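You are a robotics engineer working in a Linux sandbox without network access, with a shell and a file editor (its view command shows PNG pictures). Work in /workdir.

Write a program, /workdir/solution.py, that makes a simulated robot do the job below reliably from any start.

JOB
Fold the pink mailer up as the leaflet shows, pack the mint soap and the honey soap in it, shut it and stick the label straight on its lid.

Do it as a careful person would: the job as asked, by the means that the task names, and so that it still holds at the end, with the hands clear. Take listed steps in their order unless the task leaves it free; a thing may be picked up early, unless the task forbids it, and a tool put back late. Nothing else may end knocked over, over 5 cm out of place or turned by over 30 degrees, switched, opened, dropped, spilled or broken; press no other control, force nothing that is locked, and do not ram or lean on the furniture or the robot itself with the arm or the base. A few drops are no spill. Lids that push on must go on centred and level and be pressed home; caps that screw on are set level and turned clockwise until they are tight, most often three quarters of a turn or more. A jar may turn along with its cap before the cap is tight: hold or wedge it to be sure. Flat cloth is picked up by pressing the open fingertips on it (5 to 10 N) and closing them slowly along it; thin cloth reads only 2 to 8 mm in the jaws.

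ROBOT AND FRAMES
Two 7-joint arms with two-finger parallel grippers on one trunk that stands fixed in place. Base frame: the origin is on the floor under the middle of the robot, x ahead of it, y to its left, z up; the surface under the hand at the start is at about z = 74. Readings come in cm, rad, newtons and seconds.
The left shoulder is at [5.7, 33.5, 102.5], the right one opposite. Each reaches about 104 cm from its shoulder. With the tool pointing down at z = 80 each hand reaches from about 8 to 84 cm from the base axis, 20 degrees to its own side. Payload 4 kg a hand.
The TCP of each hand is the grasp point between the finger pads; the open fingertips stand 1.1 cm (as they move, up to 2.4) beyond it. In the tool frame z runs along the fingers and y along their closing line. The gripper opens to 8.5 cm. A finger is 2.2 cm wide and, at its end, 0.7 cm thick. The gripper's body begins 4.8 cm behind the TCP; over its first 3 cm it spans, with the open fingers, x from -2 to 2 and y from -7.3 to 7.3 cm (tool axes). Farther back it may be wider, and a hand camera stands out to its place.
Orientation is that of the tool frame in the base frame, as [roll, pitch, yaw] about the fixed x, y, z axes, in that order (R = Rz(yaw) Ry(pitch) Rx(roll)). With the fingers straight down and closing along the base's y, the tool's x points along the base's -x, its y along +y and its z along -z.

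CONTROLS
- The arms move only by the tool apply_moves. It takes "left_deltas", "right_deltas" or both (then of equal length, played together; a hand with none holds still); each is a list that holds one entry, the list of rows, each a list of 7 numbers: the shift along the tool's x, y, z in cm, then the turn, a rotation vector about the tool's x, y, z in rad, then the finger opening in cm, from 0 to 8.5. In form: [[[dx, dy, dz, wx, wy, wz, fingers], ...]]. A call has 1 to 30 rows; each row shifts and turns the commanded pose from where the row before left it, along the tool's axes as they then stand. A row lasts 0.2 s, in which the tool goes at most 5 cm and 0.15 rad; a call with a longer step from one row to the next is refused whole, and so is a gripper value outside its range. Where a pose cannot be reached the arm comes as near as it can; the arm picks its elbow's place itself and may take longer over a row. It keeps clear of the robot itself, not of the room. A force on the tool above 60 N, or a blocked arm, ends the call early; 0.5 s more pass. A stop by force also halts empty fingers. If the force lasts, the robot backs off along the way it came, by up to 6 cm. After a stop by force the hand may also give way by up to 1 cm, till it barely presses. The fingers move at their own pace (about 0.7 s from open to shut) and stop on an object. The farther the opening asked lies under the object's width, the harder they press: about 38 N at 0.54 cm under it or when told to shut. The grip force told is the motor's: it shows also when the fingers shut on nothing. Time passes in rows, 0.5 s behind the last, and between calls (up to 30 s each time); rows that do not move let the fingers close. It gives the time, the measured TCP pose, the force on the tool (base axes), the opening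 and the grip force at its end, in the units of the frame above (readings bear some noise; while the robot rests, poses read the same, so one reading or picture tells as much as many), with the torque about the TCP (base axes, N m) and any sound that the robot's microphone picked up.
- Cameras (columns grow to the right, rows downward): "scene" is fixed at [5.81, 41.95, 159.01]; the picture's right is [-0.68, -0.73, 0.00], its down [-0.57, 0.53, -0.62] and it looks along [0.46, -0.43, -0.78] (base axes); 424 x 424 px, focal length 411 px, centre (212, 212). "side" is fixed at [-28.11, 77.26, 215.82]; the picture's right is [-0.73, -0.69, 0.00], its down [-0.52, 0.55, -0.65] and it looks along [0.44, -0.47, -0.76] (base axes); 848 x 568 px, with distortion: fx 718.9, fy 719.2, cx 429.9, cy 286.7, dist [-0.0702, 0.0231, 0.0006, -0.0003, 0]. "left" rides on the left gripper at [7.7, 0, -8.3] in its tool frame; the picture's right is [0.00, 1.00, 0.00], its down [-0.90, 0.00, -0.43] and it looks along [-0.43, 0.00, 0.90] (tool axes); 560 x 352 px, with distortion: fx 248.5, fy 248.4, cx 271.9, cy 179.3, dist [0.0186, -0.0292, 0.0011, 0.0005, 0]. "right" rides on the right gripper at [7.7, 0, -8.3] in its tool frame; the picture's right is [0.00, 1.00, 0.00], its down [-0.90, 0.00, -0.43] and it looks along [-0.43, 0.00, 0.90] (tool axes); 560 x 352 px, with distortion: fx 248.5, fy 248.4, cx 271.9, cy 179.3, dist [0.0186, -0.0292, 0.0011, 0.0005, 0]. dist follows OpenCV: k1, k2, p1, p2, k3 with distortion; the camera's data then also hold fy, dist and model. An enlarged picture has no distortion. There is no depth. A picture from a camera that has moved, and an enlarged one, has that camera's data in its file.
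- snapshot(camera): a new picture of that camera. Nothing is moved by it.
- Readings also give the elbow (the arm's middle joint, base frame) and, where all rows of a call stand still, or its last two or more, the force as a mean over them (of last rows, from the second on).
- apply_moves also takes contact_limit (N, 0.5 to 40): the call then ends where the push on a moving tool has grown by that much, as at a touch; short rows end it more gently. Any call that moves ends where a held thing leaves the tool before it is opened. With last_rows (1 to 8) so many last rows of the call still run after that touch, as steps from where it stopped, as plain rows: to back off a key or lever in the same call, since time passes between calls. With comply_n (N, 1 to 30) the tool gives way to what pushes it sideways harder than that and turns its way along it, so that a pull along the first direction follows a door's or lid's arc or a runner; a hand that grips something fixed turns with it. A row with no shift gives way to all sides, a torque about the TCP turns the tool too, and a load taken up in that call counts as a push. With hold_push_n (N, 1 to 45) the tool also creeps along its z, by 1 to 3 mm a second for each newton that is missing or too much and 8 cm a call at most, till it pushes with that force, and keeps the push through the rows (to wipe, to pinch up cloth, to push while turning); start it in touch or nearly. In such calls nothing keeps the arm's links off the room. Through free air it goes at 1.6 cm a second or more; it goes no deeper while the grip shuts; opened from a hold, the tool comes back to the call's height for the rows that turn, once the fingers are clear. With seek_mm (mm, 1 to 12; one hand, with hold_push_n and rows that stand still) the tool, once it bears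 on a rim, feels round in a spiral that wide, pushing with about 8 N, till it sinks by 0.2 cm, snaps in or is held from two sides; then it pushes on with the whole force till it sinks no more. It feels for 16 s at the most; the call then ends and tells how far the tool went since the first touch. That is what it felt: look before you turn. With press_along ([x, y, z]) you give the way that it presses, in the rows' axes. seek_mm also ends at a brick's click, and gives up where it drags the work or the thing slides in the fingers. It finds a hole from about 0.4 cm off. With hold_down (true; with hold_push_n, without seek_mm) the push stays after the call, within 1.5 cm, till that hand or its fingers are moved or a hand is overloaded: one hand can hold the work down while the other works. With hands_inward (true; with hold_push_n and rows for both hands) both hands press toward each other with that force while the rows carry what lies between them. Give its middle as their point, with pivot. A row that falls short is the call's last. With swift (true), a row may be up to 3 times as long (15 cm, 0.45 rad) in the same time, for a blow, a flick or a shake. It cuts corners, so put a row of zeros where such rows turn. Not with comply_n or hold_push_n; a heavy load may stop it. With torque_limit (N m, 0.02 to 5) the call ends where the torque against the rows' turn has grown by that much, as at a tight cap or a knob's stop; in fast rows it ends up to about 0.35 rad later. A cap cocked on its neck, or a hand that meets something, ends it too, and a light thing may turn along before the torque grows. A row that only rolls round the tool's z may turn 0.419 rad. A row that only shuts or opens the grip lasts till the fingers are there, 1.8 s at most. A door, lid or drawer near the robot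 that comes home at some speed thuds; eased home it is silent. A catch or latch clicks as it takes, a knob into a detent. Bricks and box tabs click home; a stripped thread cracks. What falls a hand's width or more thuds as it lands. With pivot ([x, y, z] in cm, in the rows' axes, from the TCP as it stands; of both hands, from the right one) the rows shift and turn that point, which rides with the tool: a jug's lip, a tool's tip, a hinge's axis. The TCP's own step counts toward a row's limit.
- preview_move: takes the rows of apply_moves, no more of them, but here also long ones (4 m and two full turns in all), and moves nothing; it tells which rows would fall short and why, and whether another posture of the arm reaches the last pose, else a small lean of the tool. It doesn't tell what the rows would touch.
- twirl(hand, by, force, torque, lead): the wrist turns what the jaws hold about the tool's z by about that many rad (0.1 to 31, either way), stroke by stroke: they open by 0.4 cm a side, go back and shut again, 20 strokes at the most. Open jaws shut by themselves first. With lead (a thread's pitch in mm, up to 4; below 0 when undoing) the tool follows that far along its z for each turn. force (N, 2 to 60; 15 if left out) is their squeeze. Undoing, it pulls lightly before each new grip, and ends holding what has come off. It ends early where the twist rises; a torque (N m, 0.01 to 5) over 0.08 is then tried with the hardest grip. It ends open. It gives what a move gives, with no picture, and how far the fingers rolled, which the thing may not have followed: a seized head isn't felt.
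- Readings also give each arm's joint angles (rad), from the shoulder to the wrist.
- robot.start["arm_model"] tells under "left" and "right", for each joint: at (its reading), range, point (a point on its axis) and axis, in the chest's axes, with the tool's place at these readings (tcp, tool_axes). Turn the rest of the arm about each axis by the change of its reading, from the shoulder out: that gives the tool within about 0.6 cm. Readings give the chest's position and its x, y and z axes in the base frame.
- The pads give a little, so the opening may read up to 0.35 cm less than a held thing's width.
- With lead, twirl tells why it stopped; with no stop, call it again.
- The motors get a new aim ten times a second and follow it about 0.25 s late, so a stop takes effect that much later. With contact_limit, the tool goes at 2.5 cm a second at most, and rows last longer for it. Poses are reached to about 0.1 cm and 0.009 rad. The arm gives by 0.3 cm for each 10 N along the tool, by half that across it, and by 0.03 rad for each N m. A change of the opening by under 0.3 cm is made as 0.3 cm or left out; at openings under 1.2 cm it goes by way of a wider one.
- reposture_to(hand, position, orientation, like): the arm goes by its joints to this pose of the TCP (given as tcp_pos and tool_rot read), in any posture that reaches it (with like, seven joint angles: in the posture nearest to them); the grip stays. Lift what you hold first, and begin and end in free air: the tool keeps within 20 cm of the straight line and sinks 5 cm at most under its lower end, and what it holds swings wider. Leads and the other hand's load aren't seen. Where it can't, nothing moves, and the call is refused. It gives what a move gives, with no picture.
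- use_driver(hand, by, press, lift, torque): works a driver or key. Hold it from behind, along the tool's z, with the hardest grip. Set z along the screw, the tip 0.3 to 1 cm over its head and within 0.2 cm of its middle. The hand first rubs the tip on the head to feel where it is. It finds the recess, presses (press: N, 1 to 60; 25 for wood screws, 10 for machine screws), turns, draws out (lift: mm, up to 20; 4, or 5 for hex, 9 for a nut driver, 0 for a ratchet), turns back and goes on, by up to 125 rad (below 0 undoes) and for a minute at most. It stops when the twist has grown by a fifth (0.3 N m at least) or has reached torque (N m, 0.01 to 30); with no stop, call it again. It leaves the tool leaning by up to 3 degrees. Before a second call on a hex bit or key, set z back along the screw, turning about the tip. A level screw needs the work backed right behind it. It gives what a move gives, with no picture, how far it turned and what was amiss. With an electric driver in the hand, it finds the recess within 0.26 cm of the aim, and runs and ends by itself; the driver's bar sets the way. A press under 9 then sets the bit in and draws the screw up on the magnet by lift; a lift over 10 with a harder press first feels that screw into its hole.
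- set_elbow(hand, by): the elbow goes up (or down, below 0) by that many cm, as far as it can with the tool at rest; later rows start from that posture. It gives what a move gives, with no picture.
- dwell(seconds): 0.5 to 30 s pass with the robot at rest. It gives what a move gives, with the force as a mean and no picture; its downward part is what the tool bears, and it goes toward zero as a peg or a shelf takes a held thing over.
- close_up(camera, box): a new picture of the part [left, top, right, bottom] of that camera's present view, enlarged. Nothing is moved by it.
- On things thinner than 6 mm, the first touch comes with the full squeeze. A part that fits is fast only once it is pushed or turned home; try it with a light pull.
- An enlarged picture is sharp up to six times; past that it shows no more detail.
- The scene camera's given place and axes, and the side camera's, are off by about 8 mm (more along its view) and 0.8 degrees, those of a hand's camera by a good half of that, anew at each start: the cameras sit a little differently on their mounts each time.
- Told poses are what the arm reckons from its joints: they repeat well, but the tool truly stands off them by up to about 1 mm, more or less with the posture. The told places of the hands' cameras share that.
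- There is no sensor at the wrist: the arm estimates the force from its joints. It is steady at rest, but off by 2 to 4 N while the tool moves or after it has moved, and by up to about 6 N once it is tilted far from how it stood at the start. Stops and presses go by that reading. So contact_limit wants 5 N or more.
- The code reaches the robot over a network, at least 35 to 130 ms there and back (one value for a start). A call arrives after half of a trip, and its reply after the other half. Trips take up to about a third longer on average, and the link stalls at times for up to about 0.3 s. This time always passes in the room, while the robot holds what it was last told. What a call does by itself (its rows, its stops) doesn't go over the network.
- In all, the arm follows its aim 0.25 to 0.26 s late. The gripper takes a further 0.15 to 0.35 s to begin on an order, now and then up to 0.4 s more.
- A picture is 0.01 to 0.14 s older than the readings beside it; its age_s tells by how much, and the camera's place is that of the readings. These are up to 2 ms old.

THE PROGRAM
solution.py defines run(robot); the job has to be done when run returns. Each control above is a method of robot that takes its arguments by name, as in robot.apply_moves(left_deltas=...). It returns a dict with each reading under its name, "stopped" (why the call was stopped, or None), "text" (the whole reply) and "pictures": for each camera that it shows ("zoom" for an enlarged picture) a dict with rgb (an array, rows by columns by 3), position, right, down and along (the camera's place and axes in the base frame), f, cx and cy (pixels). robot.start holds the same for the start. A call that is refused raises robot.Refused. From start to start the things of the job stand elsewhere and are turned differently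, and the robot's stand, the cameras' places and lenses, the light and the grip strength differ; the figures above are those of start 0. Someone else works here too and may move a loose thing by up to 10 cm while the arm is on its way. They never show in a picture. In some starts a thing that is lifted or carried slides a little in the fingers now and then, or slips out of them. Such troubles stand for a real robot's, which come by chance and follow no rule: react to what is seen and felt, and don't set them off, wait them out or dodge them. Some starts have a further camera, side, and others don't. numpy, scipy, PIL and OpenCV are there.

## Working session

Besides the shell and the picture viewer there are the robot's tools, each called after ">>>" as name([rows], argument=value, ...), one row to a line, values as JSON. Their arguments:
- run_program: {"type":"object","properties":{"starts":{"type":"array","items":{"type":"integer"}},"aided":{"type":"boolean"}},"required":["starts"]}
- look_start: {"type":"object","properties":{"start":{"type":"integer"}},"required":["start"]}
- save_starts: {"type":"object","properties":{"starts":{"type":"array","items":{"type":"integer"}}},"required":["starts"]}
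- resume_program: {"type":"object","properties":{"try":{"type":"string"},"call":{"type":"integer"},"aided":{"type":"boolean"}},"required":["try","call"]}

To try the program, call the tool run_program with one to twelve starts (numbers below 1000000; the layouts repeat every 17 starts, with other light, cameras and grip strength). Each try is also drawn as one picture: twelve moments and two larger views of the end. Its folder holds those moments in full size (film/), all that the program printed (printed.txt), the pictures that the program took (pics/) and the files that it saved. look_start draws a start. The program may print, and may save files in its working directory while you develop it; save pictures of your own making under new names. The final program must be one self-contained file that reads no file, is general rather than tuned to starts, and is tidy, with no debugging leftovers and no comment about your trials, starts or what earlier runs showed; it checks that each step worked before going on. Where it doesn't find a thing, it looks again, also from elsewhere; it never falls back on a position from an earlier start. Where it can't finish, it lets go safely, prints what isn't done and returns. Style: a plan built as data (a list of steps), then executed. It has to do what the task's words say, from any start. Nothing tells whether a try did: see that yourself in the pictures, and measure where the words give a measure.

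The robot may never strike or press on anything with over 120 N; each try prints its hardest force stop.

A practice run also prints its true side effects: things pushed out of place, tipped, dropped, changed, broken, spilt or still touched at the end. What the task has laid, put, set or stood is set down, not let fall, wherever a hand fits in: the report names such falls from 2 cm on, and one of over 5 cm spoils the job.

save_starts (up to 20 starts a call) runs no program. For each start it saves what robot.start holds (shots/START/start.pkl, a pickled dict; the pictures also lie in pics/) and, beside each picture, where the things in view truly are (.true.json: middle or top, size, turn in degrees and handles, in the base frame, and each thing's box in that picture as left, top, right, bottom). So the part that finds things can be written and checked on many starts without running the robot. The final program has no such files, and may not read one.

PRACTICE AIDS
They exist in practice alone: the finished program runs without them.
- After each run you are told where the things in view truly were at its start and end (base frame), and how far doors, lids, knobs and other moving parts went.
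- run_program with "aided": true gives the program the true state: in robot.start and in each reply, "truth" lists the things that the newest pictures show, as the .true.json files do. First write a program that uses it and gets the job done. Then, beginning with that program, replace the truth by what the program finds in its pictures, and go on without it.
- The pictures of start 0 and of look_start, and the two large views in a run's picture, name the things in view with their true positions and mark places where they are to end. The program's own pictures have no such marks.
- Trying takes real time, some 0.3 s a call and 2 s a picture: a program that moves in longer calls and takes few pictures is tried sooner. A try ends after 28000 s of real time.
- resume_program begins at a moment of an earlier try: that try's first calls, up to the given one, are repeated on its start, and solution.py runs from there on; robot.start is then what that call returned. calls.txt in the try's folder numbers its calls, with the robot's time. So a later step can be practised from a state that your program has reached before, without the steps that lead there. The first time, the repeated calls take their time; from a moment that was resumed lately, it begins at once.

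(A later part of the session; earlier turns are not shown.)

```bash
cd /workdir; cat src/3_*; cat src/6_*
```

```text
# ---------------------------------------------------------------- the arms

class Arm:
    """An arm's kinematics, to choose roomy postures and to tell what is in reach."""

    EASY = np.array([-0.2, 0.55, -0.8, 1.45, 0.4, 1.3, 2.45])
    LEVEL = np.array([0.0, 1.3, -0.9, 2.0, 0.2, -0.8, 2.2])

    def __init__(self, start, side):
        model = start['arm_model'][NAME[side]]
        chest, chest_axes = np.array(start['chest position']), np.array(start['chest axes'])
        self.side = side
        self.zero, self.limits = np.array(model['at']), np.array(model['range'])
        self.points = chest + np.array(model['point']) @ chest_axes
        self.axes = np.array(model['axis']) @ chest_axes
        self.axes /= np.linalg.norm(self.axes, axis=1)[:, None]
        self.tcp = chest + np.array(model['tcp']) @ chest_axes
        self.tool = (np.array(model['tool_axes']) @ chest_axes).T
        self.shoulder = self.points[1]

    def stretch(self, q):
        """How far the wrist, 33 cm behind the fingertips, stands from the shoulder."""
        return np.linalg.norm(offset(q, z=33)[:3] - self.shoulder)

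    def forward(self, joints):
        rotation, shift, points, axes = np.eye(3), np.zeros(3), [], []
        turns = Rotation.from_rotvec(self.axes * (joints - self.zero)[:, None]).as_matrix()
        for point, axis, own in zip(self.points, self.axes, turns):
            points.append(rotation @ point + shift)
            axes.append(rotation @ axis)
            shift, rotation = shift + rotation @ (point - own @ point), rotation @ own
        return rotation @ self.tcp + shift, rotation @ self.tool, np.array(points), np.array(axes)

    def solve(self, q, joints):
        """Joint angles for the pose, found from the given ones on, and by how much they miss it."""
        goal, goal_axes = to_tcp(q)
        for round_ in range(20):
            tcp, tool, points, axes = self.forward(joints)
            error = np.r_[(goal - tcp) / 30, Rotation.from_matrix(goal_axes @ tool.T).as_rotvec()]
            slopes = np.vstack([np.cross(axes, tcp - points).T / 30, axes.T])
            inverse = slopes.T @ np.linalg.inv(slopes @ slopes.T + 1e-3 * np.eye(6))
            change = inverse @ error
            if round_ < 12:
                change += (np.eye(7) - inverse @ slopes) @ ((self.EASY - joints) * [0.2, 0.2, 0.2, 0, 0.06, 0.06, 0])
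            joints = joints + change * min(1, 0.4 / (np.abs(change).max() + 1e-9))
            joints = np.clip(joints, self.limits[:, 0] + 0.03, self.limits[:, 1] - 0.03)
        return joints, 30 * np.linalg.norm(error)

    def posture(self, q):
        """The posture that the arm comes to on a smooth way from its easy one, unless the wrist flips over on that way."""
        easy, joints = pose(45, self.side * 28, 102, -90 * self.side, opening=q[6]), self.EASY
        for share in np.linspace(0, 1, 5):
            joints, miss = self.solve(easy + (q - easy) * share, joints)
        return min((joints, miss), self.solve(q, self.LEVEL), key=lambda found: round(found[1] + max(abs(found[0][4]) - 1.6, 0), 1))

    def ease(self, q):
        """About how many cm the pose keeps from the limits of reach and joints, and the wrist from the robot's mast."""
        joints, miss = self.posture(q)
        slack = np.minimum(joints - self.limits[:, 0], self.limits[:, 1] - joints).min()
        mast = np.hypot(*(offset(q, z=33)[:2] - [-6, 0]))
        return min(self.stretch(q) - 26, 71 - self.stretch(q), 25 * slack, mast - 12) - 3 * miss


class Hands:
    """Moves the hands along lists of poses and keeps what they were last told and what they read."""

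    def __init__(self, robot):
        self.robot = robot
        self.reading = robot.start
        self.arms = {side: Arm(robot.start, side) for side in BOTH}
        self.aim = {side: self.measured(side, -45 * side) for side in BOTH}
        self.heard = ''

    def width(self, side):
        return self.reading[NAME[side] + '_grip_width']

    def force(self, side):
        return np.array(self.reading[NAME[side] + '_wrist_force'])

    def measured(self, side, heading_near):
        axes = Rotation.from_euler('xyz', self.reading[NAME[side] + '_tool_rot']).as_matrix()
        return from_tcp(np.array(self.reading[NAME[side] + '_tcp_pos']), axes, np.clip(self.width(side), 0, 8.5), heading_near)

    def wait(self, seconds):
        self.reading = self.robot.dwell(seconds=seconds)

    def reposture(self, side, q):
        """Go through free air to a pose, in a roomy posture; the fingers stay as they are."""
        q = opened(q, self.aim[side][6])
        point, axes = to_tcp(q)
        try:
            self.reading = self.robot.reposture_to(hand=NAME[side], position=point.tolist(),
                                                   orientation=Rotation.from_matrix(axes).as_euler('xyz').tolist(),
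                                                   like=self.arms[side].posture(q)[0].tolist())
        except self.robot.Refused:
            return self.move(side, q)
        self.aim[side] = q
        if self.reading['stopped']:
            self.take_stock()
            raise Trouble(f'the {NAME[side]} arm was stopped: {self.reading["stopped"]}')

    def take_stock(self):
        """After a stop the hands aim at where they stand."""
        for side, aim in self.aim.items():
            self.aim[side] = opened(self.measured(side, aim[3]), aim[6])

    def rows(self, ways, step, most_turn):
        """The poses of each hand row by row, such that the hands pass their waypoints together."""
        rows = {side: [self.aim[side]] for side in ways}
        for index in range(max(len(way) for way in ways.values())):
            legs = {side: (rows[side][-1], way[min(index, len(way) - 1)]) for side, way in ways.items()}
            count = max(1, *(math.ceil(np.linalg.norm(b[:3] - a[:3]) / step - 1e-6) for a, b in legs.values()))
            while any(Rotation.from_matrix(tool_axes(u).T @ tool_axes(v)).magnitude() > math.radians(most_turn)
                      for a, b in legs.values() for u, v in zip(np.linspace(a, b, count + 1), np.linspace(a, b, count + 1)[1:])):
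                count += 1 + count // 8
            for side, (a, b) in legs.items():
                rows[side].extend(np.linspace(a, b, count + 1)[1:])
        return rows

    def move(self, side, way, other=None, step=4.0, most_turn=8.2, settle=0):
        """Move one hand, or both, through the poses, by at most step and most_turn a row; settle adds still rows."""
        ways = {hand: np.atleast_2d(poses) for hand, poses in ((side, way), (-side, other)) if poses is not None}
        rows = {hand: poses + poses[-1:] * settle for hand, poses in self.rows(ways, step, most_turn).items()}
        for first in range(0, len(rows[side]) - 1, 30):
            batch = {hand: poses[first:first + 31] for hand, poses in rows.items()}
            try:
                self.reading = self.robot.apply_moves(**{NAME[hand] + '_deltas': [self.deltas(poses)] for hand, poses in batch.items()})
            except self.robot.Refused as refusal:
                raise Trouble(f'a move was refused: {refusal}')
            self.heard += self.reading['text']
            self.aim.update({hand: poses[-1] for hand, poses in batch.items()})
            stop = self.reading['stopped'] or ('a pose is out of reach' if 'out of reach' in self.reading['text'] else None)
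            if stop:
                self.take_stock()
                if 'left the tool' not in stop:
                    raise Trouble(stop)
                passed = np.argmin([np.linalg.norm(q[:3] - self.aim[side][:3]) for q in batch[side]])
                rest = {hand: poses[min(first + passed + 1, len(poses) - 1):] for hand, poses in rows.items()}
                return self.move(side, rest[side], rest.get(-side), step, most_turn)

    @staticmethod
    def deltas(poses):
        tcps = [to_tcp(q) for q in poses]
        return [np.r_[axes.T @ (goal - point), Rotation.from_matrix(axes.T @ goal_axes).as_rotvec(), q[6]].tolist()
                for (point, axes), (goal, goal_axes), q in zip(tcps, tcps[1:], poses[1:])]

    def grip(self, side, opening, settle=2):
        self.move(side, opened(self.aim[side], opening), settle=settle)

    def lift(self, side, height, step=4.0):
        self.move(side, shifted(self.aim[side], UP * height), step=step)

    def back_off(self, side, distance):
        self.move(side, offset(self.aim[side], z=distance))


# ---------------------------------------------------------------- the plan

Step = namedtuple('Step', 'text action check subject', defaults=((),))
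TRIES = 4


def folded(**least):
    """A check that looks at the mailer and tells whether its hinges stand folded by at least these angles."""
    least = {hinge.replace('_', ' '): angle for hinge, angle in least.items()}

    def check(job, *_):
        job.look(*least)
        if any(job.box[hinge] < angle for hinge, angle in least.items()):
            return False
        job.box.update({hinge: 90.0 for hinge in least if hinge not in LOOSE_HINGES})
        return True
    return check


def wall_is_latched(job, side):
    return folded(**{NAME[side] + '_outer': 78})(job) and side in job.latched


PLAN = [
    Step('find the mailer, the soaps and the label', survey, all_found),
    Step('move the mint soap out of the way', park_soap, out_of_the_way, ('mint',)),
    Step('move the honey soap out of the way', park_soap, out_of_the_way, ('honey',)),
    Step('lay the blank straight', slide_blank, in_place),
    Step('raise the front wall', raise_front, folded(floor=-10, front=65)),
    Step('raise the back wall', raise_back, folded(back=80)),
    Step('draw the box to its place', draw_box, box_in_place),
    Step('fold the left ears in', fold_ears, folded(left_front_ear=40, left_back_ear=40), (LEFT,)),
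    Step('fold the right ears in', fold_ears, folded(right_front_ear=40, right_back_ear=40), (RIGHT,)),
    Step('roll the left wall over', build_wall, wall_is_latched, (LEFT,)),
    Step('roll the right wall over', build_wall, wall_is_latched, (RIGHT,)),
    Step('pack the mint soap', pack_soap, soap_is_packed, ('mint',)),
    Step('pack the honey soap', pack_soap, soap_is_packed, ('honey',)),
    Step('fold the right wing in', fold_right_wing, folded(right_wing=70)),
    Step('bend the tuck flap', bend_tuck, folded(tuck=40)),
    Step('fold the left wing in', fold_left_wing, folded(left_wing=70)),
    Step('shut the lid', shut_lid, folded(lid=78, tuck=75)),
    Step('take the label', take_label, label_is_taken),
    Step('lay the label straight on the lid', lay_label, label_is_laid),
    Step('press the label on', press_label, label_is_straight),
]


def carry_out(job, step):
    """Do a step and check it; do it again while the check fails."""
    for _ in range(TRIES):
        try:
            step.action(job, *step.subject)
        except Trouble as trouble:
            print(f'{step.text}: {trouble}')
            job.let_go()
        with suppress(Trouble):
            if step.check(job, *step.subject):
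                return True
    return False


def run(robot):
    job = Job(robot)
    for index, step in enumerate(PLAN):
        if not carry_out(job, step):
            job.let_go()
            if job.label_hand:
                with suppress(Trouble):
                    return_label(job)
            print('Not done: ' + '; '.join(step.text for step in PLAN[index:]))
            return
    print('The mailer is folded, packed, shut and labelled.')
```

```bash
cd /workdir; cat src/4_*
```

```text
# ---------------------------------------------------------------- what all steps share

SOAPS = ('mint', 'honey')
SOAP_GRIP = 4.2
SURVEYS = (((42, 24, 32, -180, 8, 15), (46, 22, 30, -90, 0, 38), (48, 22, 32, 0, -25, 12)),
           ((50, 42, 32, -180, 15, 8), (55, 18, 32, -180, -15, 10), (45, 40, 32, -45, -10, 10)))
LOOSE_HINGES = ('floor', 'front', 'back', 'lid', 'tuck', 'left wing', 'right wing')


def apart(a, b):
    return math.hypot(a['x'] - b['x'], a['y'] - b['y'])


def raised(q, height):
    return shifted(q, UP * max(TABLE + height - q[2], 0))


class Job:
    """What is known of the scene, and the looks and moves that the steps are made of."""

    def __init__(self, robot):
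        self.robot = robot
        self.hands = Hands(robot)
        self.sight = Sight()
        self.table = self.box = self.blank_place = self.box_place = None
        self.label = self.label_hand = self.slant = None
        self.soaps, self.packed, self.latched = {}, {}, set()

    def at(self, side, *values):
        return Frame.of(self.box).pose(side, *values)

    def along(self, x, y, z):
        return Frame.of(self.box).axes @ [x, y, z]

    def views(self, sides=BOTH):
        return [View(NAME[side], self.robot.snapshot(camera=NAME[side])['pictures'][NAME[side]]) for side in sides]

    # looking

    def lookout(self, side, thing=None, aside=24, farthest=55):
        """A pose well above the work, on the hand's own side, from which its camera sees a thing."""
        thing = thing or self.box
        x, y = np.clip(thing['x'] + 3, 45, farthest), thing['y'] + side * aside
        lean = 10 + 1.5 * (x - thing['x'] - 3)
        heading = -162 + 1.5 * max(side * y - 28, 0) + 1.2 * max(10 - lean, 0)
        return pose(x, y, TABLE + 27, side * heading, lean, side * (1.1 * aside + 0.2 * (heading + 180)), 8.5)

    def rise_to(self, side, q):
        """Go up and over to a high pose, and take a fresh posture there."""
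        now = self.hands.aim[side]
        if np.abs(now - q)[:6].max() > 3 or now[6] != q[6]:
            over = np.r_[q[:3], now[3:6], q[6]] if now[2] < TABLE + 22 else opened(now, q[6])
            if np.abs(over - now).max() > 0.1:
                self.hands.move(side, [raised(now, 23), over])
            self.hands.reposture(side, q)

    def measure(self, views, hinges=()):
        """Find the mailer near where it was, with the named hinges folded to any angle."""
        def refit(state):
            for hinge in hinges:
                state = self.sight.scan(views, MAILER, state, hinge, range(0, 121, 10))
            loose = {hinge: 6.0 for hinge in (*LOOSE_HINGES, *hinges) if hinge in state}
            return self.sight.fit(views, MAILER, 'pink', state, {**PLACE, **loose})

        state, agreement = refit(self.box)
        for within, turns in ((15, range(-40, 41, 10)), (60, range(0, 360, 10))):
            if agreement < 0.7:
                guess = self.sight.search(views, MAILER, self.box, self.table.places(1.5, self.box, within), self.box['yaw'] + np.array(turns))
                state, agreement = max(refit(guess), (state, agreement), key=lambda fit: fit[1])
        if agreement < 0.45:
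            raise Trouble('the mailer is not to be seen')
        self.box = dict(state, yaw=wrap(state['yaw']))

    def look(self, *hinges):
        for side in BOTH:
            self.rise_to(side, self.lookout(side))
        self.measure(self.views(), hinges)

    def glance(self):
        """Make sure, just before a hand touches it, that the mailer still lies where it was seen."""
        state, agreement = self.sight.fit(self.views(), MAILER, 'pink', self.box, PLACE)
        if agreement < 0.4 or apart(state, self.box) > 0.6 or abs(state['yaw'] - self.box['yaw']) > 2.5:
            raise Trouble('the mailer has moved')

    def find_soap(self, views, soap, near=None, floor=TABLE):
        parts = soap_parts(soap)
        guess = self.sight.search(views, parts, {'z': floor}, self.table.places(1.0 if near else 1.5, near), range(0, 180, 45))
        state, agreement = self.sight.settle(views, soap_parts('pale'), 'pale', guess, range(0, 180, 30))
        return state if agreement > 0.4 and self.sight.cover(views, parts, state) > 100 else None

    def find_label(self, views, near=None):
        guess = self.sight.search(views, {**LABEL, **STAND}, {'z': TABLE + LABEL_HEIGHT}, self.table.places(1.5, near), range(0, 360, 15))
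        state, agreement = self.sight.settle(views, LABEL, 'white', guess, range(-45, 46, 15))
        return state if agreement > 0.45 else None

    # moving

    def handier(self, poses_of):
        """The hand that has more room in the poses that it would have to take."""
        return max((RIGHT, LEFT), key=lambda side: min(8, *map(self.hands.arms[side].ease, poses_of(side))))

    def ready(self, side, q):
        """Take the attitude of a pose, high up on the hand's own side."""
        x, y, z = self.lookout(side)[:3]
        self.rise_to(side, np.r_[x, side * min(side * y, 30), z, q[3:]])

    def approach(self, side, q, distance=8, glance=False):
        """Come to a pose from above and at last along the fingers."""
        out = offset(q, z=distance)
        self.ready(side, q)
        self.hands.move(side, [raised(out, 23), out])
        if glance:
            self.glance()
        self.hands.move(side, q, step=2.5)

    def touching(self, q, normal):
        """The pose q, moved along a normal till the fingers just touch the card whose middle runs through q."""
        normal, half = self.along(*normal), q[6] / 2 + 0.75
        finger = [(x, y, z) for x in (-1.1, 1.1) for y in (-half, half) for z in (0, -2)]
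        return shifted(q, normal * (CARD / 2 - (finger @ tool_axes(q).T @ normal).min()))

    def press(self, side, q, depth):
        """Set the fingertips down at q; the arm gives, so each cm of depth presses with about 20 N."""
        self.hands.move(side, shifted(q, UP * 0.4), step=2.5)
        self.hands.move(side, shifted(q, -UP * depth), step=0.7)

    def pinch(self, side, least, most):
        self.hands.grip(side, 1.3, settle=0)
        self.hands.grip(side, 0)
        if not least < self.hands.width(side) < most:
            raise Trouble(f'the {NAME[side]} hand missed its grip')

    def release(self, side, opening=3.0, distance=9):
        self.hands.grip(side, opening)
        self.hands.back_off(side, distance)

    def let_go(self):
        """After trouble: open what is held, except the label, and draw the hands out along the fingers."""
        for side in BOTH:
            aim = self.hands.aim[side]
            if aim[2] < TABLE + 22:
                with suppress(Trouble):
                    if side != self.label_hand and self.hands.width(side) > aim[6] + 0.1:
                        self.hands.grip(side, min(self.hands.width(side) + 1.2, 8.5))
                    self.hands.lift(side, 1.2)
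                    self.hands.back_off(side, 8)


# ---------------------------------------------------------------- laying the work out

def survey(job):
    """Look the table over, from more places if something is missing, and learn how the cameras sit."""
    views = []
    for poses in SURVEYS:
        ways = {side: [Frame(0, 0, TABLE, 0).pose(side, *values, 8.5) for values in poses] for side in BOTH}
        for side in BOTH:
            job.rise_to(side, ways[side][0])
        for left, right in zip(ways[LEFT], ways[RIGHT]):
            job.hands.move(LEFT, left, right, settle=2)
            views += job.views()
        with suppress(Trouble):
            guess = job.sight.search(views, MAILER, {'z': TABLE}, Table(views, {}).places(2.5), range(0, 360, 10))
            box, agreement = job.sight.calibrate(views, guess)
            job.box = dict(box, yaw=wrap(box['yaw'])) if agreement > 0.75 else None
            job.table = Table(views, job.sight.mounts)
            job.soaps = {soap: job.find_soap(views, soap) for soap in SOAPS}
            job.label = job.find_label(views)
            if all_found(job):
                return choose_places(job)


def all_found(job):
    return bool(job.box and job.label and job.soaps and all(job.soaps.values()))


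def choose_places(job):
    """Choose where the flat blank is to lie and where the box is to stand, between table edge, leaflet and label."""
    table = job.table
    loose = corners(MAILER, job.box) + [corners(soap_parts(soap), state)[0] for soap, state in job.soaps.items()]
    table.bare |= table.top & (table.distance(table.shadow(loose)) < 2)
    y = max(Frame.of(job.label).points([3.45, 0, 0])[1] + 36, -3)
    ahead = (table.cells[..., 0] > table.near_edge + 30) & (np.abs(table.cells[..., 1] - y) < 21)
    table.far_edge = table.cells[ahead & (table.distance(table.bare) > 1)][:, 0].min(initial=95) - 1
    job.blank_place = {'x': min(table.far_edge - 26.5, max(table.near_edge + 12.5, 42)), 'y': y, 'yaw': 0.0}
    job.box_place = {'x': max(table.near_edge + 10, 48), 'y': y, 'yaw': 0.0}


def slide_way(job):
    """The states through which the blank goes to its place: first over, then round, between the table's edges."""
    way = [job.box]
    for yaw in np.linspace(job.box['yaw'], 0, 2 + int(abs(job.box['yaw']) / 7)):
        points = np.vstack(corners(MAILER, {'x': 0, 'y': 0, 'z': 0, 'yaw': yaw}))
        low, high = points.min(0), points.max(0)
        x = max(job.blank_place['x'] + 7.4 - (low[0] + high[0]) / 2, job.table.near_edge - 2 - low[0])
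        way.append(dict(job.box, x=min(x, job.table.far_edge - 1.2 - high[0]), y=job.blank_place['y'] - SIDE_EDGE - low[1], yaw=yaw))
    return way


def work_room(job):
    """How far each cell of the table lies from the ground that the mailer will sweep."""
    way = slide_way(job)
    way += [dict(way[0], x=x, y=y) for x, y in np.linspace([way[0]['x'], way[0]['y']], [way[1]['x'], way[1]['y']], 6)]
    way += [dict(job.box, **dict(job.box_place, x=x)) for x in np.linspace(job.blank_place['x'], job.box_place['x'], 4)]
    return job.table.distance(job.table.shadow([solid for state in way for solid in corners(MAILER, state)]))


def soap_grip(job, state):
    """The handier of the two ways to take a soap by its long sides, leaning toward one of its ends."""
    grips = [pose(state['x'], state['y'], state['z'] + 0.75, heading, 16 * cos(heading), 16 * sin(heading), 7.0)
             for heading in (wrap(state['yaw'], -45), wrap(state['yaw'] + 180, -45))]
    return max(grips, key=lambda q: min(job.hands.arms[LEFT].ease(q), 6) - q[4] / 16)


def see_soap(job, soap):
    """Look for a soap where it was last seen, then from the sides."""
    for thing, aside in ((job.soaps[soap], 6), (job.box, 24), (dict(job.box, x=job.box['x'] - 15), 40)):
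        job.rise_to(LEFT, job.lookout(LEFT, thing, aside))
        state = job.find_soap(job.views([LEFT]), soap)
        if state:
            job.soaps[soap] = state
            return state
    raise Trouble(f'the {soap} soap is not to be seen')


@contextmanager
def soap_in_hand(job, soap):
    """Take a soap off the table. If there is trouble while it is held, it is brought back there."""
    hands = job.hands
    state = see_soap(job, soap)
    grip = soap_grip(job, state)
    hands.reposture(LEFT, raised(offset(grip, z=8), 23))
    hands.move(LEFT, offset(grip, z=7), settle=1)
    seen, agreement = job.sight.settle(job.views([LEFT]), soap_parts('pale'), 'pale', state)
    if agreement < 0.3 or apart(seen, state) > 0.8:
        raise Trouble(f'the {soap} soap has moved')
    hands.move(LEFT, grip, step=2.5)
    hands.grip(LEFT, 5.3, settle=0)
    hands.grip(LEFT, SOAP_GRIP, settle=3)
    check_hold(job, soap)
    try:
        yield
    except Trouble:
        if holds_soap(job):
            back = opened(shifted(grip, UP * 0.05), SOAP_GRIP)
            hands.move(LEFT, [raised(hands.aim[LEFT], 9), raised(back, 9), back], step=2.5)
        raise


def holds_soap(job):
    return job.hands.aim[LEFT][6] == SOAP_GRIP and abs(job.hands.width(LEFT) - SOAP_WIDTH) < 0.35


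def check_hold(job, soap):
    if not holds_soap(job):
        raise Trouble(f'the {soap} soap is not in the hand')


def out_of_the_way(job, soap):
    return not (job.table.shadow(corners(soap_parts(soap), job.soaps[soap])) & (work_room(job) < 3)).any()


def park_soap(job, soap):
    if out_of_the_way(job, soap):
        return
    table, state = job.table, job.soaps[soap]
    others = table.shadow([corners(soap_parts(other), job.soaps[other])[0] for other in SOAPS if other != soap])
    x, y = np.moveaxis(table.cells, -1, 0)
    room = np.min([work_room(job) - 8, table.distance(1 - table.bare) - 6, table.distance(others) - 7.5,
                   min(table.far_edge - 9, 62) - x, y - job.box_place['y'] - 26], 0)
    cost = np.hypot(x - state['x'], y - state['y']) + 50 * np.maximum(-room, 0) + 2 * np.maximum(44 - x, 0)
    goal = {'x': x.flat[cost.argmin()], 'y': y.flat[cost.argmin()], 'z': TABLE, 'yaw': 30.0}
    put = opened(shifted(soap_grip(job, goal), UP * 0.05), SOAP_GRIP)
    with soap_in_hand(job, soap):
        job.hands.move(LEFT, [shifted(job.hands.aim[LEFT], UP * 3), shifted(put, UP * 3)], step=2.5)
        job.soaps[soap] = goal
        job.hands.move(LEFT, put, step=1)
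    job.release(LEFT, 6.5, 7)
    see_soap(job, soap)


def slide_stroke(job):
    """Two fingertips press on the blank and take it along, turning it by a wrist's easy turn at most."""
    way = [Frame.of(state) for state in slide_way(job) if abs(state['yaw'] - job.box['yaw']) < 63]
    middle = Frame(0, 0, 0, job.box['yaw'] + wrap(way[-1].yaw - job.box['yaw']) / 2)
    centre, across = np.array([4.0, 0, CARD]), middle.axes[1]
    ways = {}
    for side in BOTH:
        reach = min(11.0, 11.5 / max(abs(across[0]), 0.1), 10.5 / max(abs(across[1]), 0.1))
        ways[side] = [pose(*frame.points(centre + side * reach * across), -140 * side + wrap(frame.yaw - middle.yaw)) for frame in way]
        job.ready(side, ways[side][0])

    def both(height, index, **options):
        job.hands.move(LEFT, *(shifted(ways[side][index], UP * height) for side in BOTH), **options)

    both(12, 0, settle=1)
    job.glance()
    both(1, 0)
    both(-0.6, 0, step=0.5)
    job.hands.move(LEFT, *([shifted(q, -UP * 0.6) for q in ways[side]] for side in BOTH), step=1.5)
    job.box.update(way[-1].state())
    both(10, -1)


def in_place(job):
    return apart(job.box, job.blank_place) < 1.3 and abs(job.box['yaw']) < 3


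def slide_blank(job):
    for _ in range(5):
        job.look()
        if in_place(job):
            return
        slide_stroke(job)
    job.look()


# ---------------------------------------------------------------- folding the walls

def presser(job, side, x, y, heading, lean_x, lean_y):
    """The pose in which the lower edge of the shut fingertips rests on the flat card."""
    return offset(job.at(side, x, y, CARD, heading, lean_x, lean_y), x=-1.1)


def raise_front(job):
    """Tip the blank up about the held back wall, get a finger under the front wall and press the floor down again."""
< truncated lines 328-335 >
...b.ready(LEFT, on_back)
    job.ready(RIGHT, start)
    hands.move(LEFT, offset(on_back, z=10), shifted(start, UP * 9), settle=1)
    job.glance()
    if job.box.get('front', 0) < 25:
        hands.move(RIGHT, shifted(start, UP * 0.5))
        job.press(LEFT, on_back, 1.7)
        hands.move(RIGHT, [shifted(start, -UP * 0.2), shifted(lead(BACK, edge, 0), -UP * 0.2)], step=0.3)
        for angles, step in (((3, 6), 0.25), ((12, 18), 0.5), ((24, 30, 36, 42), 0.7)):
            hands.move(RIGHT, [lead(BACK, edge, angle) for angle in angles], step=step)
        hands.move(RIGHT, [lead(BACK, 17.5, 40), lead(BACK, 18, 20, 15), shifted(lead(-12.5, 0, 0, 25), UP * 1.8)])
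        hands.move(RIGHT, shifted(lead(-8.6, 0, 0, 25), UP * 1.7), step=1.5)
        hands.move(LEFT, [shifted(on_back, UP * 1), offset(on_back, z=7)])
    else:
        hands.move(RIGHT, [lead(FRONT, 8, 15, 25), lead(FRONT, 4.3, 20, 25)], step=2)
    job.press(LEFT, on_floor, 0.9)
    hands.move(RIGHT, [lead(FRONT, 4.3, angle, 25 if angle < 120 else 20) for angle in range(35, 141, 15)], step=1.5)
    hands.wait(10)
    hands.move(RIGHT, [lead(FRONT, 4.3, angle, 20) for angle in (120, 100, 80, 60)] + [lead(-9, 12, 90, 20)], step=2)
    hands.move(LEFT, [shifted(on_floor, UP * 1), offset(on_floor, z=12)])
    job.box.update(floor=12.0, front=83.0, back=12.0)


def behind_back(job, side, angle, radius, y, lean):
    """The pose in which the shut fingers touch the outside of the back wall, or of the lid in line with it."""
    return job.touching(job.at(side, BACK + radius * cos(angle), y, radius * sin(angle), -90, 0, lean), [sin(angle), 0, -cos(angle)])


def raise_back(job):
    """Lift back wall and lid from under the tuck flap, and fold them well past upright, as they spring back."""
    hands, over = job.hands, partial(behind_back, job, RIGHT)

    def under(angle):
        x, z = BACK + 17.3 * cos(angle) + 1.4 * sin(angle), 17.3 * sin(angle) - 1.4 * cos(angle)
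        return offset(job.at(RIGHT, x, 8.5, z, -90, 0, 55), z=-2.9)

    on_floor, on_side = offset(job.at(LEFT, 0.5, 1, CARD, -180, -10, 0), x=1.1), presser(job, LEFT, -1.5, 14.3, -90, 0, 42)
    entry = offset(job.at(RIGHT, 21.9, 10, 2.3, -90, 0, 55), x=1.1)
    job.ready(RIGHT, entry)
    if job.box['back'] < 40:
        job.ready(LEFT, on_floor)
        hands.move(LEFT, [raised(on_floor, 14), raised(on_floor, 9)], [raised(entry, 18), raised(entry, 10)], settle=1)
        job.glance()
        job.press(LEFT, on_floor, 1.0)
        hands.move(RIGHT, [entry, shifted(entry, job.along(0, 3.6, 0))], step=2)
        hands.move(RIGHT, [under(angle) for angle in (20, 30, 40, 55, 70, 85)], step=2)
        hands.move(RIGHT, [under(angle) for angle in (70, 55, 43)], step=3)
        hands.move(LEFT, [shifted(on_floor, UP * 8), shifted(on_side, UP * 8)])
    else:
        job.approach(LEFT, shifted(on_side, UP * 2), glance=True)
        hands.move(RIGHT, [shifted(under(35), job.along(0, -8, 0)), under(35)])
    job.press(LEFT, on_side, 0.9)
    hands.move(RIGHT, [under(angle) for angle in (55, 70, 85, 100)] + [over(112, 16.5, 5, 45), over(125, 15, 3, 25), over(136, 13, 0, 10)], step=2)
    hands.move(RIGHT, [over(138, 4.8, 0, 10), over(156, 4.8, 0, 10)], step=1)
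    hands.wait(10)
    hands.move(RIGHT, [over(137, 4.8, 0, 10), over(132, 12, 0, 10), over(120, 17, 0, 10), over(100, 19, 0, 18),
                       over(82, 19, 0, 25), over(82, 23, 0, 25)], step=2)
    hands.move(LEFT, [shifted(on_side, UP * 1.3), offset(on_side, z=11)])
    job.box.update(floor=0.0, back=90.0)


def front_way(job, side):
    """The way to the grip on the front wall: from above, or from the front once the lid's flaps overhang the box."""
    if job.box.get('right wing', 0) < 45:
        grip = job.at(side, -4.95, 4, 2.7, -90, -1, 26, 4.0)
        return [offset(grip, z=4), grip]
    grip = job.at(side, -4.95, 3, 3.1, -90, -1, 10, 2.5)
    above = offset(grip, z=3.6)
    return [shifted(above, job.along(-3.5, 0, 0)), above, grip]


def grip_front(job, side):
    first, *rest = front_way(job, side)
    job.approach(side, first, 4, glance=True)
    job.hands.move(side, rest, step=1.5)
    job.pinch(side, 0.1, 0.4)


def release_front(job, side):
    way = front_way(job, side)[::-1]
    job.hands.grip(side, way[0][6])
    job.hands.move(side, way[1:] + [offset(way[-1], z=5)], step=2.5)


def box_in_place(job):
    return apart(job.box, job.box_place) < 2.5 and abs(job.box['yaw']) < 6


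def draw_box(job):
    """Draw the box by its front wall to where the hands have most room round it, unless it stands there."""
    job.box.pop('floor', None)
    if not box_in_place(job):
        side = job.handier(lambda side: [front_way(job, side)[-1], raised(front_way(job, side)[0], 23)])
        grip_front(job, side)
        job.box.update(job.box_place)
        job.hands.move(side, opened(front_way(job, side)[-1], 0), step=2)
        release_front(job, side)
        job.look()


def hold_front(job, side):
    draw_box(job)
    grip_front(job, side)


def fold_ears(job, side):
    """Sweep both ears of one side in, far past square, so that they stay across the side."""
    hands = job.hands

    def push(end, angle, radius, z, *attitude):
        q = job.at(side, end * (5.05 - radius * sin(angle)), EAR + radius * cos(angle), z, *attitude)
        return job.touching(q, [end * cos(angle), side * sin(angle), 0])

    def sweep(end, keys):
        return [push(end, *values) for a, b in zip(keys, keys[1:]) for values in np.linspace(a, b, 3)[1:]]

    back = [(-20, 4.3, 1.4, -90, 0, 50), (20, 4.1, 1.4, -90, -2, 50), (50, 3.8, 1.6, -95, -16, 47),
            (90, 3.5, 1.6, -125, -26, 32), (125, 3.5, 1.3, -165, -27, 12), (160, 3.5, 1.2, -180, -27, 8)]
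    front = [(angle, 3.4, 2.4, -180, lean, 10) for angle, lean in ((-25, -8), (10, -8), (50, -8), (90, -8), (125, -6), (160, -4))]
    hold_front(job, -side)
    job.approach(side, push(1, *back[0]))
    hands.move(side, sweep(1, back[:4]), step=1.0)
    hands.move(side, sweep(1, back[3:]), step=1.5)
    hands.wait(3)
    hands.move(side, [push(1, 130, 3.5, 1.3, -180, -27, 8), push(1, 100, 3.5, 2.0, -180, -27, 8),
                      shifted(push(1, 95, 3.5, 2.4, -180, -25, 8), job.along(-2, 0, 5))], step=2)
    hands.move(side, [shifted(push(-1, *front[0]), UP * 5), push(-1, *front[0])])
    hands.move(side, sweep(-1, front), step=1.5)
    hands.wait(3)
    hands.move(side, [push(-1, 130, *front[0][1:]), shifted(push(-1, 110, *front[0][1:]), UP * 8)], step=2)
    release_front(job, -side)
    job.box.update({f'{NAME[side]} {end} ear': 90.0 for end in ('front', 'back')})


def straighten_back(job, side):
    """Nudge the back wall upright: leaning back, its ear would stand in the side wall's way."""
    def over(angle, radius=18.5):
        return behind_back(job, side, angle, radius, 3, 32)

    job.ready(side, over(68))
    job.hands.move(side, [raised(over(68), 24), over(68)])
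    job.hands.move(side, [over(78), over(94)], step=2)
    job.hands.move(side, [over(80), over(72, 19), over(72, 24)], step=2)


def roll_wall(job, side):
    """Tip the box to get under the side's panels, raise them and roll the inner wall over the ears."""
    hands = job.hands

    def inner(y, z, lean=45, opening=0.0, lean_x=-22):
        return offset(job.at(side, -0.4, y, z, 0, lean_x, lean, opening), y=side * opening / 2)

    def arc(angle, opening):
        return inner(OUTER + 8 * cos(angle) + 0.8 * sin(angle), 8 * sin(angle) - 0.8 * cos(angle), 45, opening, -22 * (angle - 40) / 50)

    def tipped(angle):
        return swung(hold, Frame.of(job.box).points([0, -side * OUTER, 0]), job.along(side * angle, 0, 0))

    hold, entry = hands.aim[-side], inner(22.5, 8.5, lean_x=0)
    job.ready(side, entry)
    hands.move(side, [shifted(entry, UP * 8), entry], [tipped(11), tipped(22)], most_turn=4)
    hands.move(side, [inner(20, 7, lean_x=0), inner(16.8, 7, lean_x=0)], step=2)
    hands.move(side, [inner(16, 6.5, lean_x=0), arc(52, 0)], [tipped(11), hold], step=1.5, most_turn=4)
    hands.move(side, [arc(65, 1.3), arc(78, 3), arc(90, 4.5)], step=1.5)
    hands.move(side, [inner(8.3, 9.3, 45, 6), inner(6.7, 9.0, 45, 6), inner(5.3, 7.3, 45, 6), inner(4.9, 4.6, 27, 4.9),
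                      inner(6.0, 2.8, 8, 3.3), inner(7.5, 2.6, 0, 1.8)], step=1)
    job.box.update({f'{NAME[side]} {panel}': 90.0 for panel in ('outer', 'top', 'inner')})


def latch_wall(job, side):
    """Squeeze the double wall, stroke the inner wall down into its slot and press on the top till the tab clicks."""
    hands = job.hands

    def astride(y, z, opening):
        return job.at(side, -0.4, y, z, 0, -22, 0, opening)

    top = offset(job.at(side, -1.2, 8.85, 5.8, 0, -22, 0), x=-1.1)
    for _ in range(3):
        if hands.aim[side][2] > top[2] + 5:
            job.approach(side, opened(shifted(top, UP * 2), 3))
        hands.move(side, astride(8.85, 2.6, 1.3), settle=2)
        hands.grip(side, 0)
        hands.grip(side, 1.3)
        hands.move(side, [astride(9.7, 2.6, 1.3), astride(9.7, 1.0, 1.3)], step=0.4)
        hands.move(side, astride(8.85, 1.0, 2.5))
        hands.back_off(side, 7.2)
        for depth in (-1.2, 0.5, 1.0):
            if 'click' not in hands.heard:
                hands.move(side, shifted(top, -UP * depth), step=0.4, settle=2)
        if 'click' in hands.heard:
            job.latched.add(side)
            break
        hands.move(side, [shifted(top, UP * 2), opened(shifted(top, UP * 2), 3)], settle=2)
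    hands.move(side, [shifted(top, UP * 2), shifted(top, job.along(-3, 0, 10))])


def build_wall(job, side):
    hold_front(job, -side)
    if job.box['back'] < 87.5:
        straighten_back(job, side)
    job.hands.heard = ''
    if job.box.get(NAME[side] + ' outer', 0) < 70:
        roll_wall(job, side)
    latch_wall(job, side)
    release_front(job, -side)


# ---------------------------------------------------------------- packing and shutting

def soap_place(job):
    """Where the next soap is set in the box, as Y and height: beside the one in there, or on it if it leaves no room."""
    if not job.packed:
        return 2.2, CARD
    other, = job.packed.values()
    return (-2.0 * np.sign(other), CARD) if abs(other) > 3.6 else (np.clip(other, -2, 2), CARD + SOAP_HEIGHT)


def pack_soap(job, soap):
    """Set a soap down in the box; the first one is then pushed aside to make room for the next."""
    hands = job.hands

    def pusher(y, lean):
        return offset(job.at(LEFT, 0.2, y, 1.0, -180, -16, -lean, 5.5), y=-2.75)

    draw_box(job)
    y, z = soap_place(job)
    put = job.at(LEFT, 0.2, y, z + 0.85, -180, -16, 0, SOAP_GRIP)
    high = job.at(LEFT, -1, y, 8, -180, -16, 0, SOAP_GRIP)
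    with soap_in_hand(job, soap):
        way = [shifted(hands.aim[LEFT], UP * 3), shifted(high, job.along(-2, 22, -4)), shifted(high, job.along(-2, 14, 0)), high]
        hands.move(LEFT, way, step=3, settle=1)
        check_hold(job, soap)
        job.glance()
        hands.move(LEFT, [shifted(put, UP * 2), put], step=1.5)
    hands.grip(LEFT, 5.5)
    if not job.packed:
        y = 4.3
        hands.move(LEFT, [pusher(-0.55, 8), pusher(-0.1, 16), pusher(y - 2.4, 16), pusher(y - 2.75, 16)], step=0.7)
    job.packed[soap] = y
    hands.back_off(LEFT, 9)


def soap_is_packed(job, soap):
    job.look()
    views, parts, set_at = job.views(), soap_parts(soap), job.packed.pop(soap, None)
    state = job.sight.search(views, parts, {'z': TABLE + soap_place(job)[1]}, job.table.places(0.5, job.box, 9), [job.box['yaw']])
    x, y, _ = Frame.of(job.box).local(Frame.of(state).origin)
    if abs(x) < 2.5 and abs(y) < 6.5 and job.sight.cover(views, parts, state) > 200:
        job.packed[soap] = set_at or y
    return soap in job.packed


def fold_wing(job, side):
    """Push a wing of the upright lid round, take it and the lid between the fingers and squeeze the crease."""
    def finger(x, y, opening=3.6):
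        return job.at(side, x + 1.8, y, 9.6, -90, 0, 70, opening)

    job.approach(side, finger(7.2, 11.3), 5)
    way = [(5.7, 11.3), (4.3, 11.3), (3.2, 10.8), (2.2, 9.8), (1.8, 8.6), (1.8, 7), (1.9, 5.7), (2.92, 5.7)]
    job.hands.move(side, [finger(x, y) for x, y in way], step=1.2)
    job.hands.grip(side, 0.9, settle=0)
    job.hands.grip(side, 3.6, settle=0)
    job.hands.move(side, [finger(1.8, 5.7), finger(1.8, 8.6), finger(1.8, 15)], step=2)
    job.box[NAME[side] + ' wing'] = 86.0


def hold_lid(job):
    draw_box(job)
    job.approach(LEFT, job.at(LEFT, BACK, 6.5, 11, -90, 0, 70, 4.5), 9, glance=True)
    job.pinch(LEFT, 0.1, 0.4)


def fold_right_wing(job):
    hold_lid(job)
    fold_wing(job, RIGHT)
    job.release(LEFT, 4, 10)


def bend_tuck(job):
    def over(angle, radius=3.9):
        q = job.at(RIGHT, BACK - radius * sin(angle), 2, TUCK - BACK + radius * cos(angle), -90, 0, 20)
        return job.touching(q, [cos(angle), 0, sin(angle)])

    hold_lid(job)
    job.ready(RIGHT, over(-20))
    job.hands.move(RIGHT, [raised(over(-20), 25), over(-20), over(0)])
    job.hands.move(RIGHT, [over(angle) for angle in np.linspace(15, 114, 8)], step=1.5)
    job.hands.move(RIGHT, [over(angle) for angle in (95, 75, 55, 35)] + [over(35, 9)], step=2)
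    job.release(LEFT, 4, 10)
    job.box['tuck'] = 55.0


def fold_left_wing(job):
    hold_front(job, RIGHT)
    fold_wing(job, LEFT)
    release_front(job, RIGHT)


def shut_lid(job):
    """The open fingers, astride the tuck's crease, bend the tuck past square and lead it in behind the front wall."""
    hands, depth, gap = job.hands, TUCK - LID, 3.4

    def astride(side, angle, tuck=113):
        lean = 0.38 * angle
        down = gap * cos(angle - lean) / sin(tuck) - 0.12
        x = BACK - depth * sin(angle) - down * sin(angle + tuck) + CARD / 2 * cos(angle + tuck) + gap / 2 * cos(lean)
        z = LID - BACK + depth * cos(angle) + down * cos(angle + tuck) + CARD / 2 * sin(angle + tuck) + gap / 2 * sin(lean)
        return job.at(side, x, 0, z, -90, -lean, 0, gap)

    def on_top(angle):
        return job.at(side, BACK - 6.3 * sin(angle) - 2.4, 0, LID - BACK + 6.3 * cos(angle) + CARD / 2, -90, 0, 0, 4.8)

    wide_open = job.box.get('lid', 0) < 60
    if wide_open:
        draw_box(job)
    side = job.handier(lambda side: [raised(astride(side, 0), 25), astride(side, 68)])
    if wide_open:
        first = astride(side, 0, 110)
        job.ready(side, first)
        hands.move(side, shifted(first, job.along(0.6, 0, 8)), settle=1)
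        job.glance()
        hands.move(side, [shifted(first, job.along(0.6, 0, 4)), first], step=1.2)
        hands.move(side, [astride(side, angle) for angle in (8, 16, 24, 32, 40, 48, 54, 60, 64, 68)], step=0.8)
    else:
        job.approach(side, on_top(55), glance=True)
    hands.move(side, on_top(68), step=0.8, most_turn=4, settle=2)
    hands.move(side, [on_top(80), on_top(88), on_top(91)], step=0.5)
    hands.move(side, shifted(on_top(90), -UP * 0.6), step=0.4)
    hands.lift(side, 8, step=2)
    job.box.update(lid=90.0, tuck=88.0)
```

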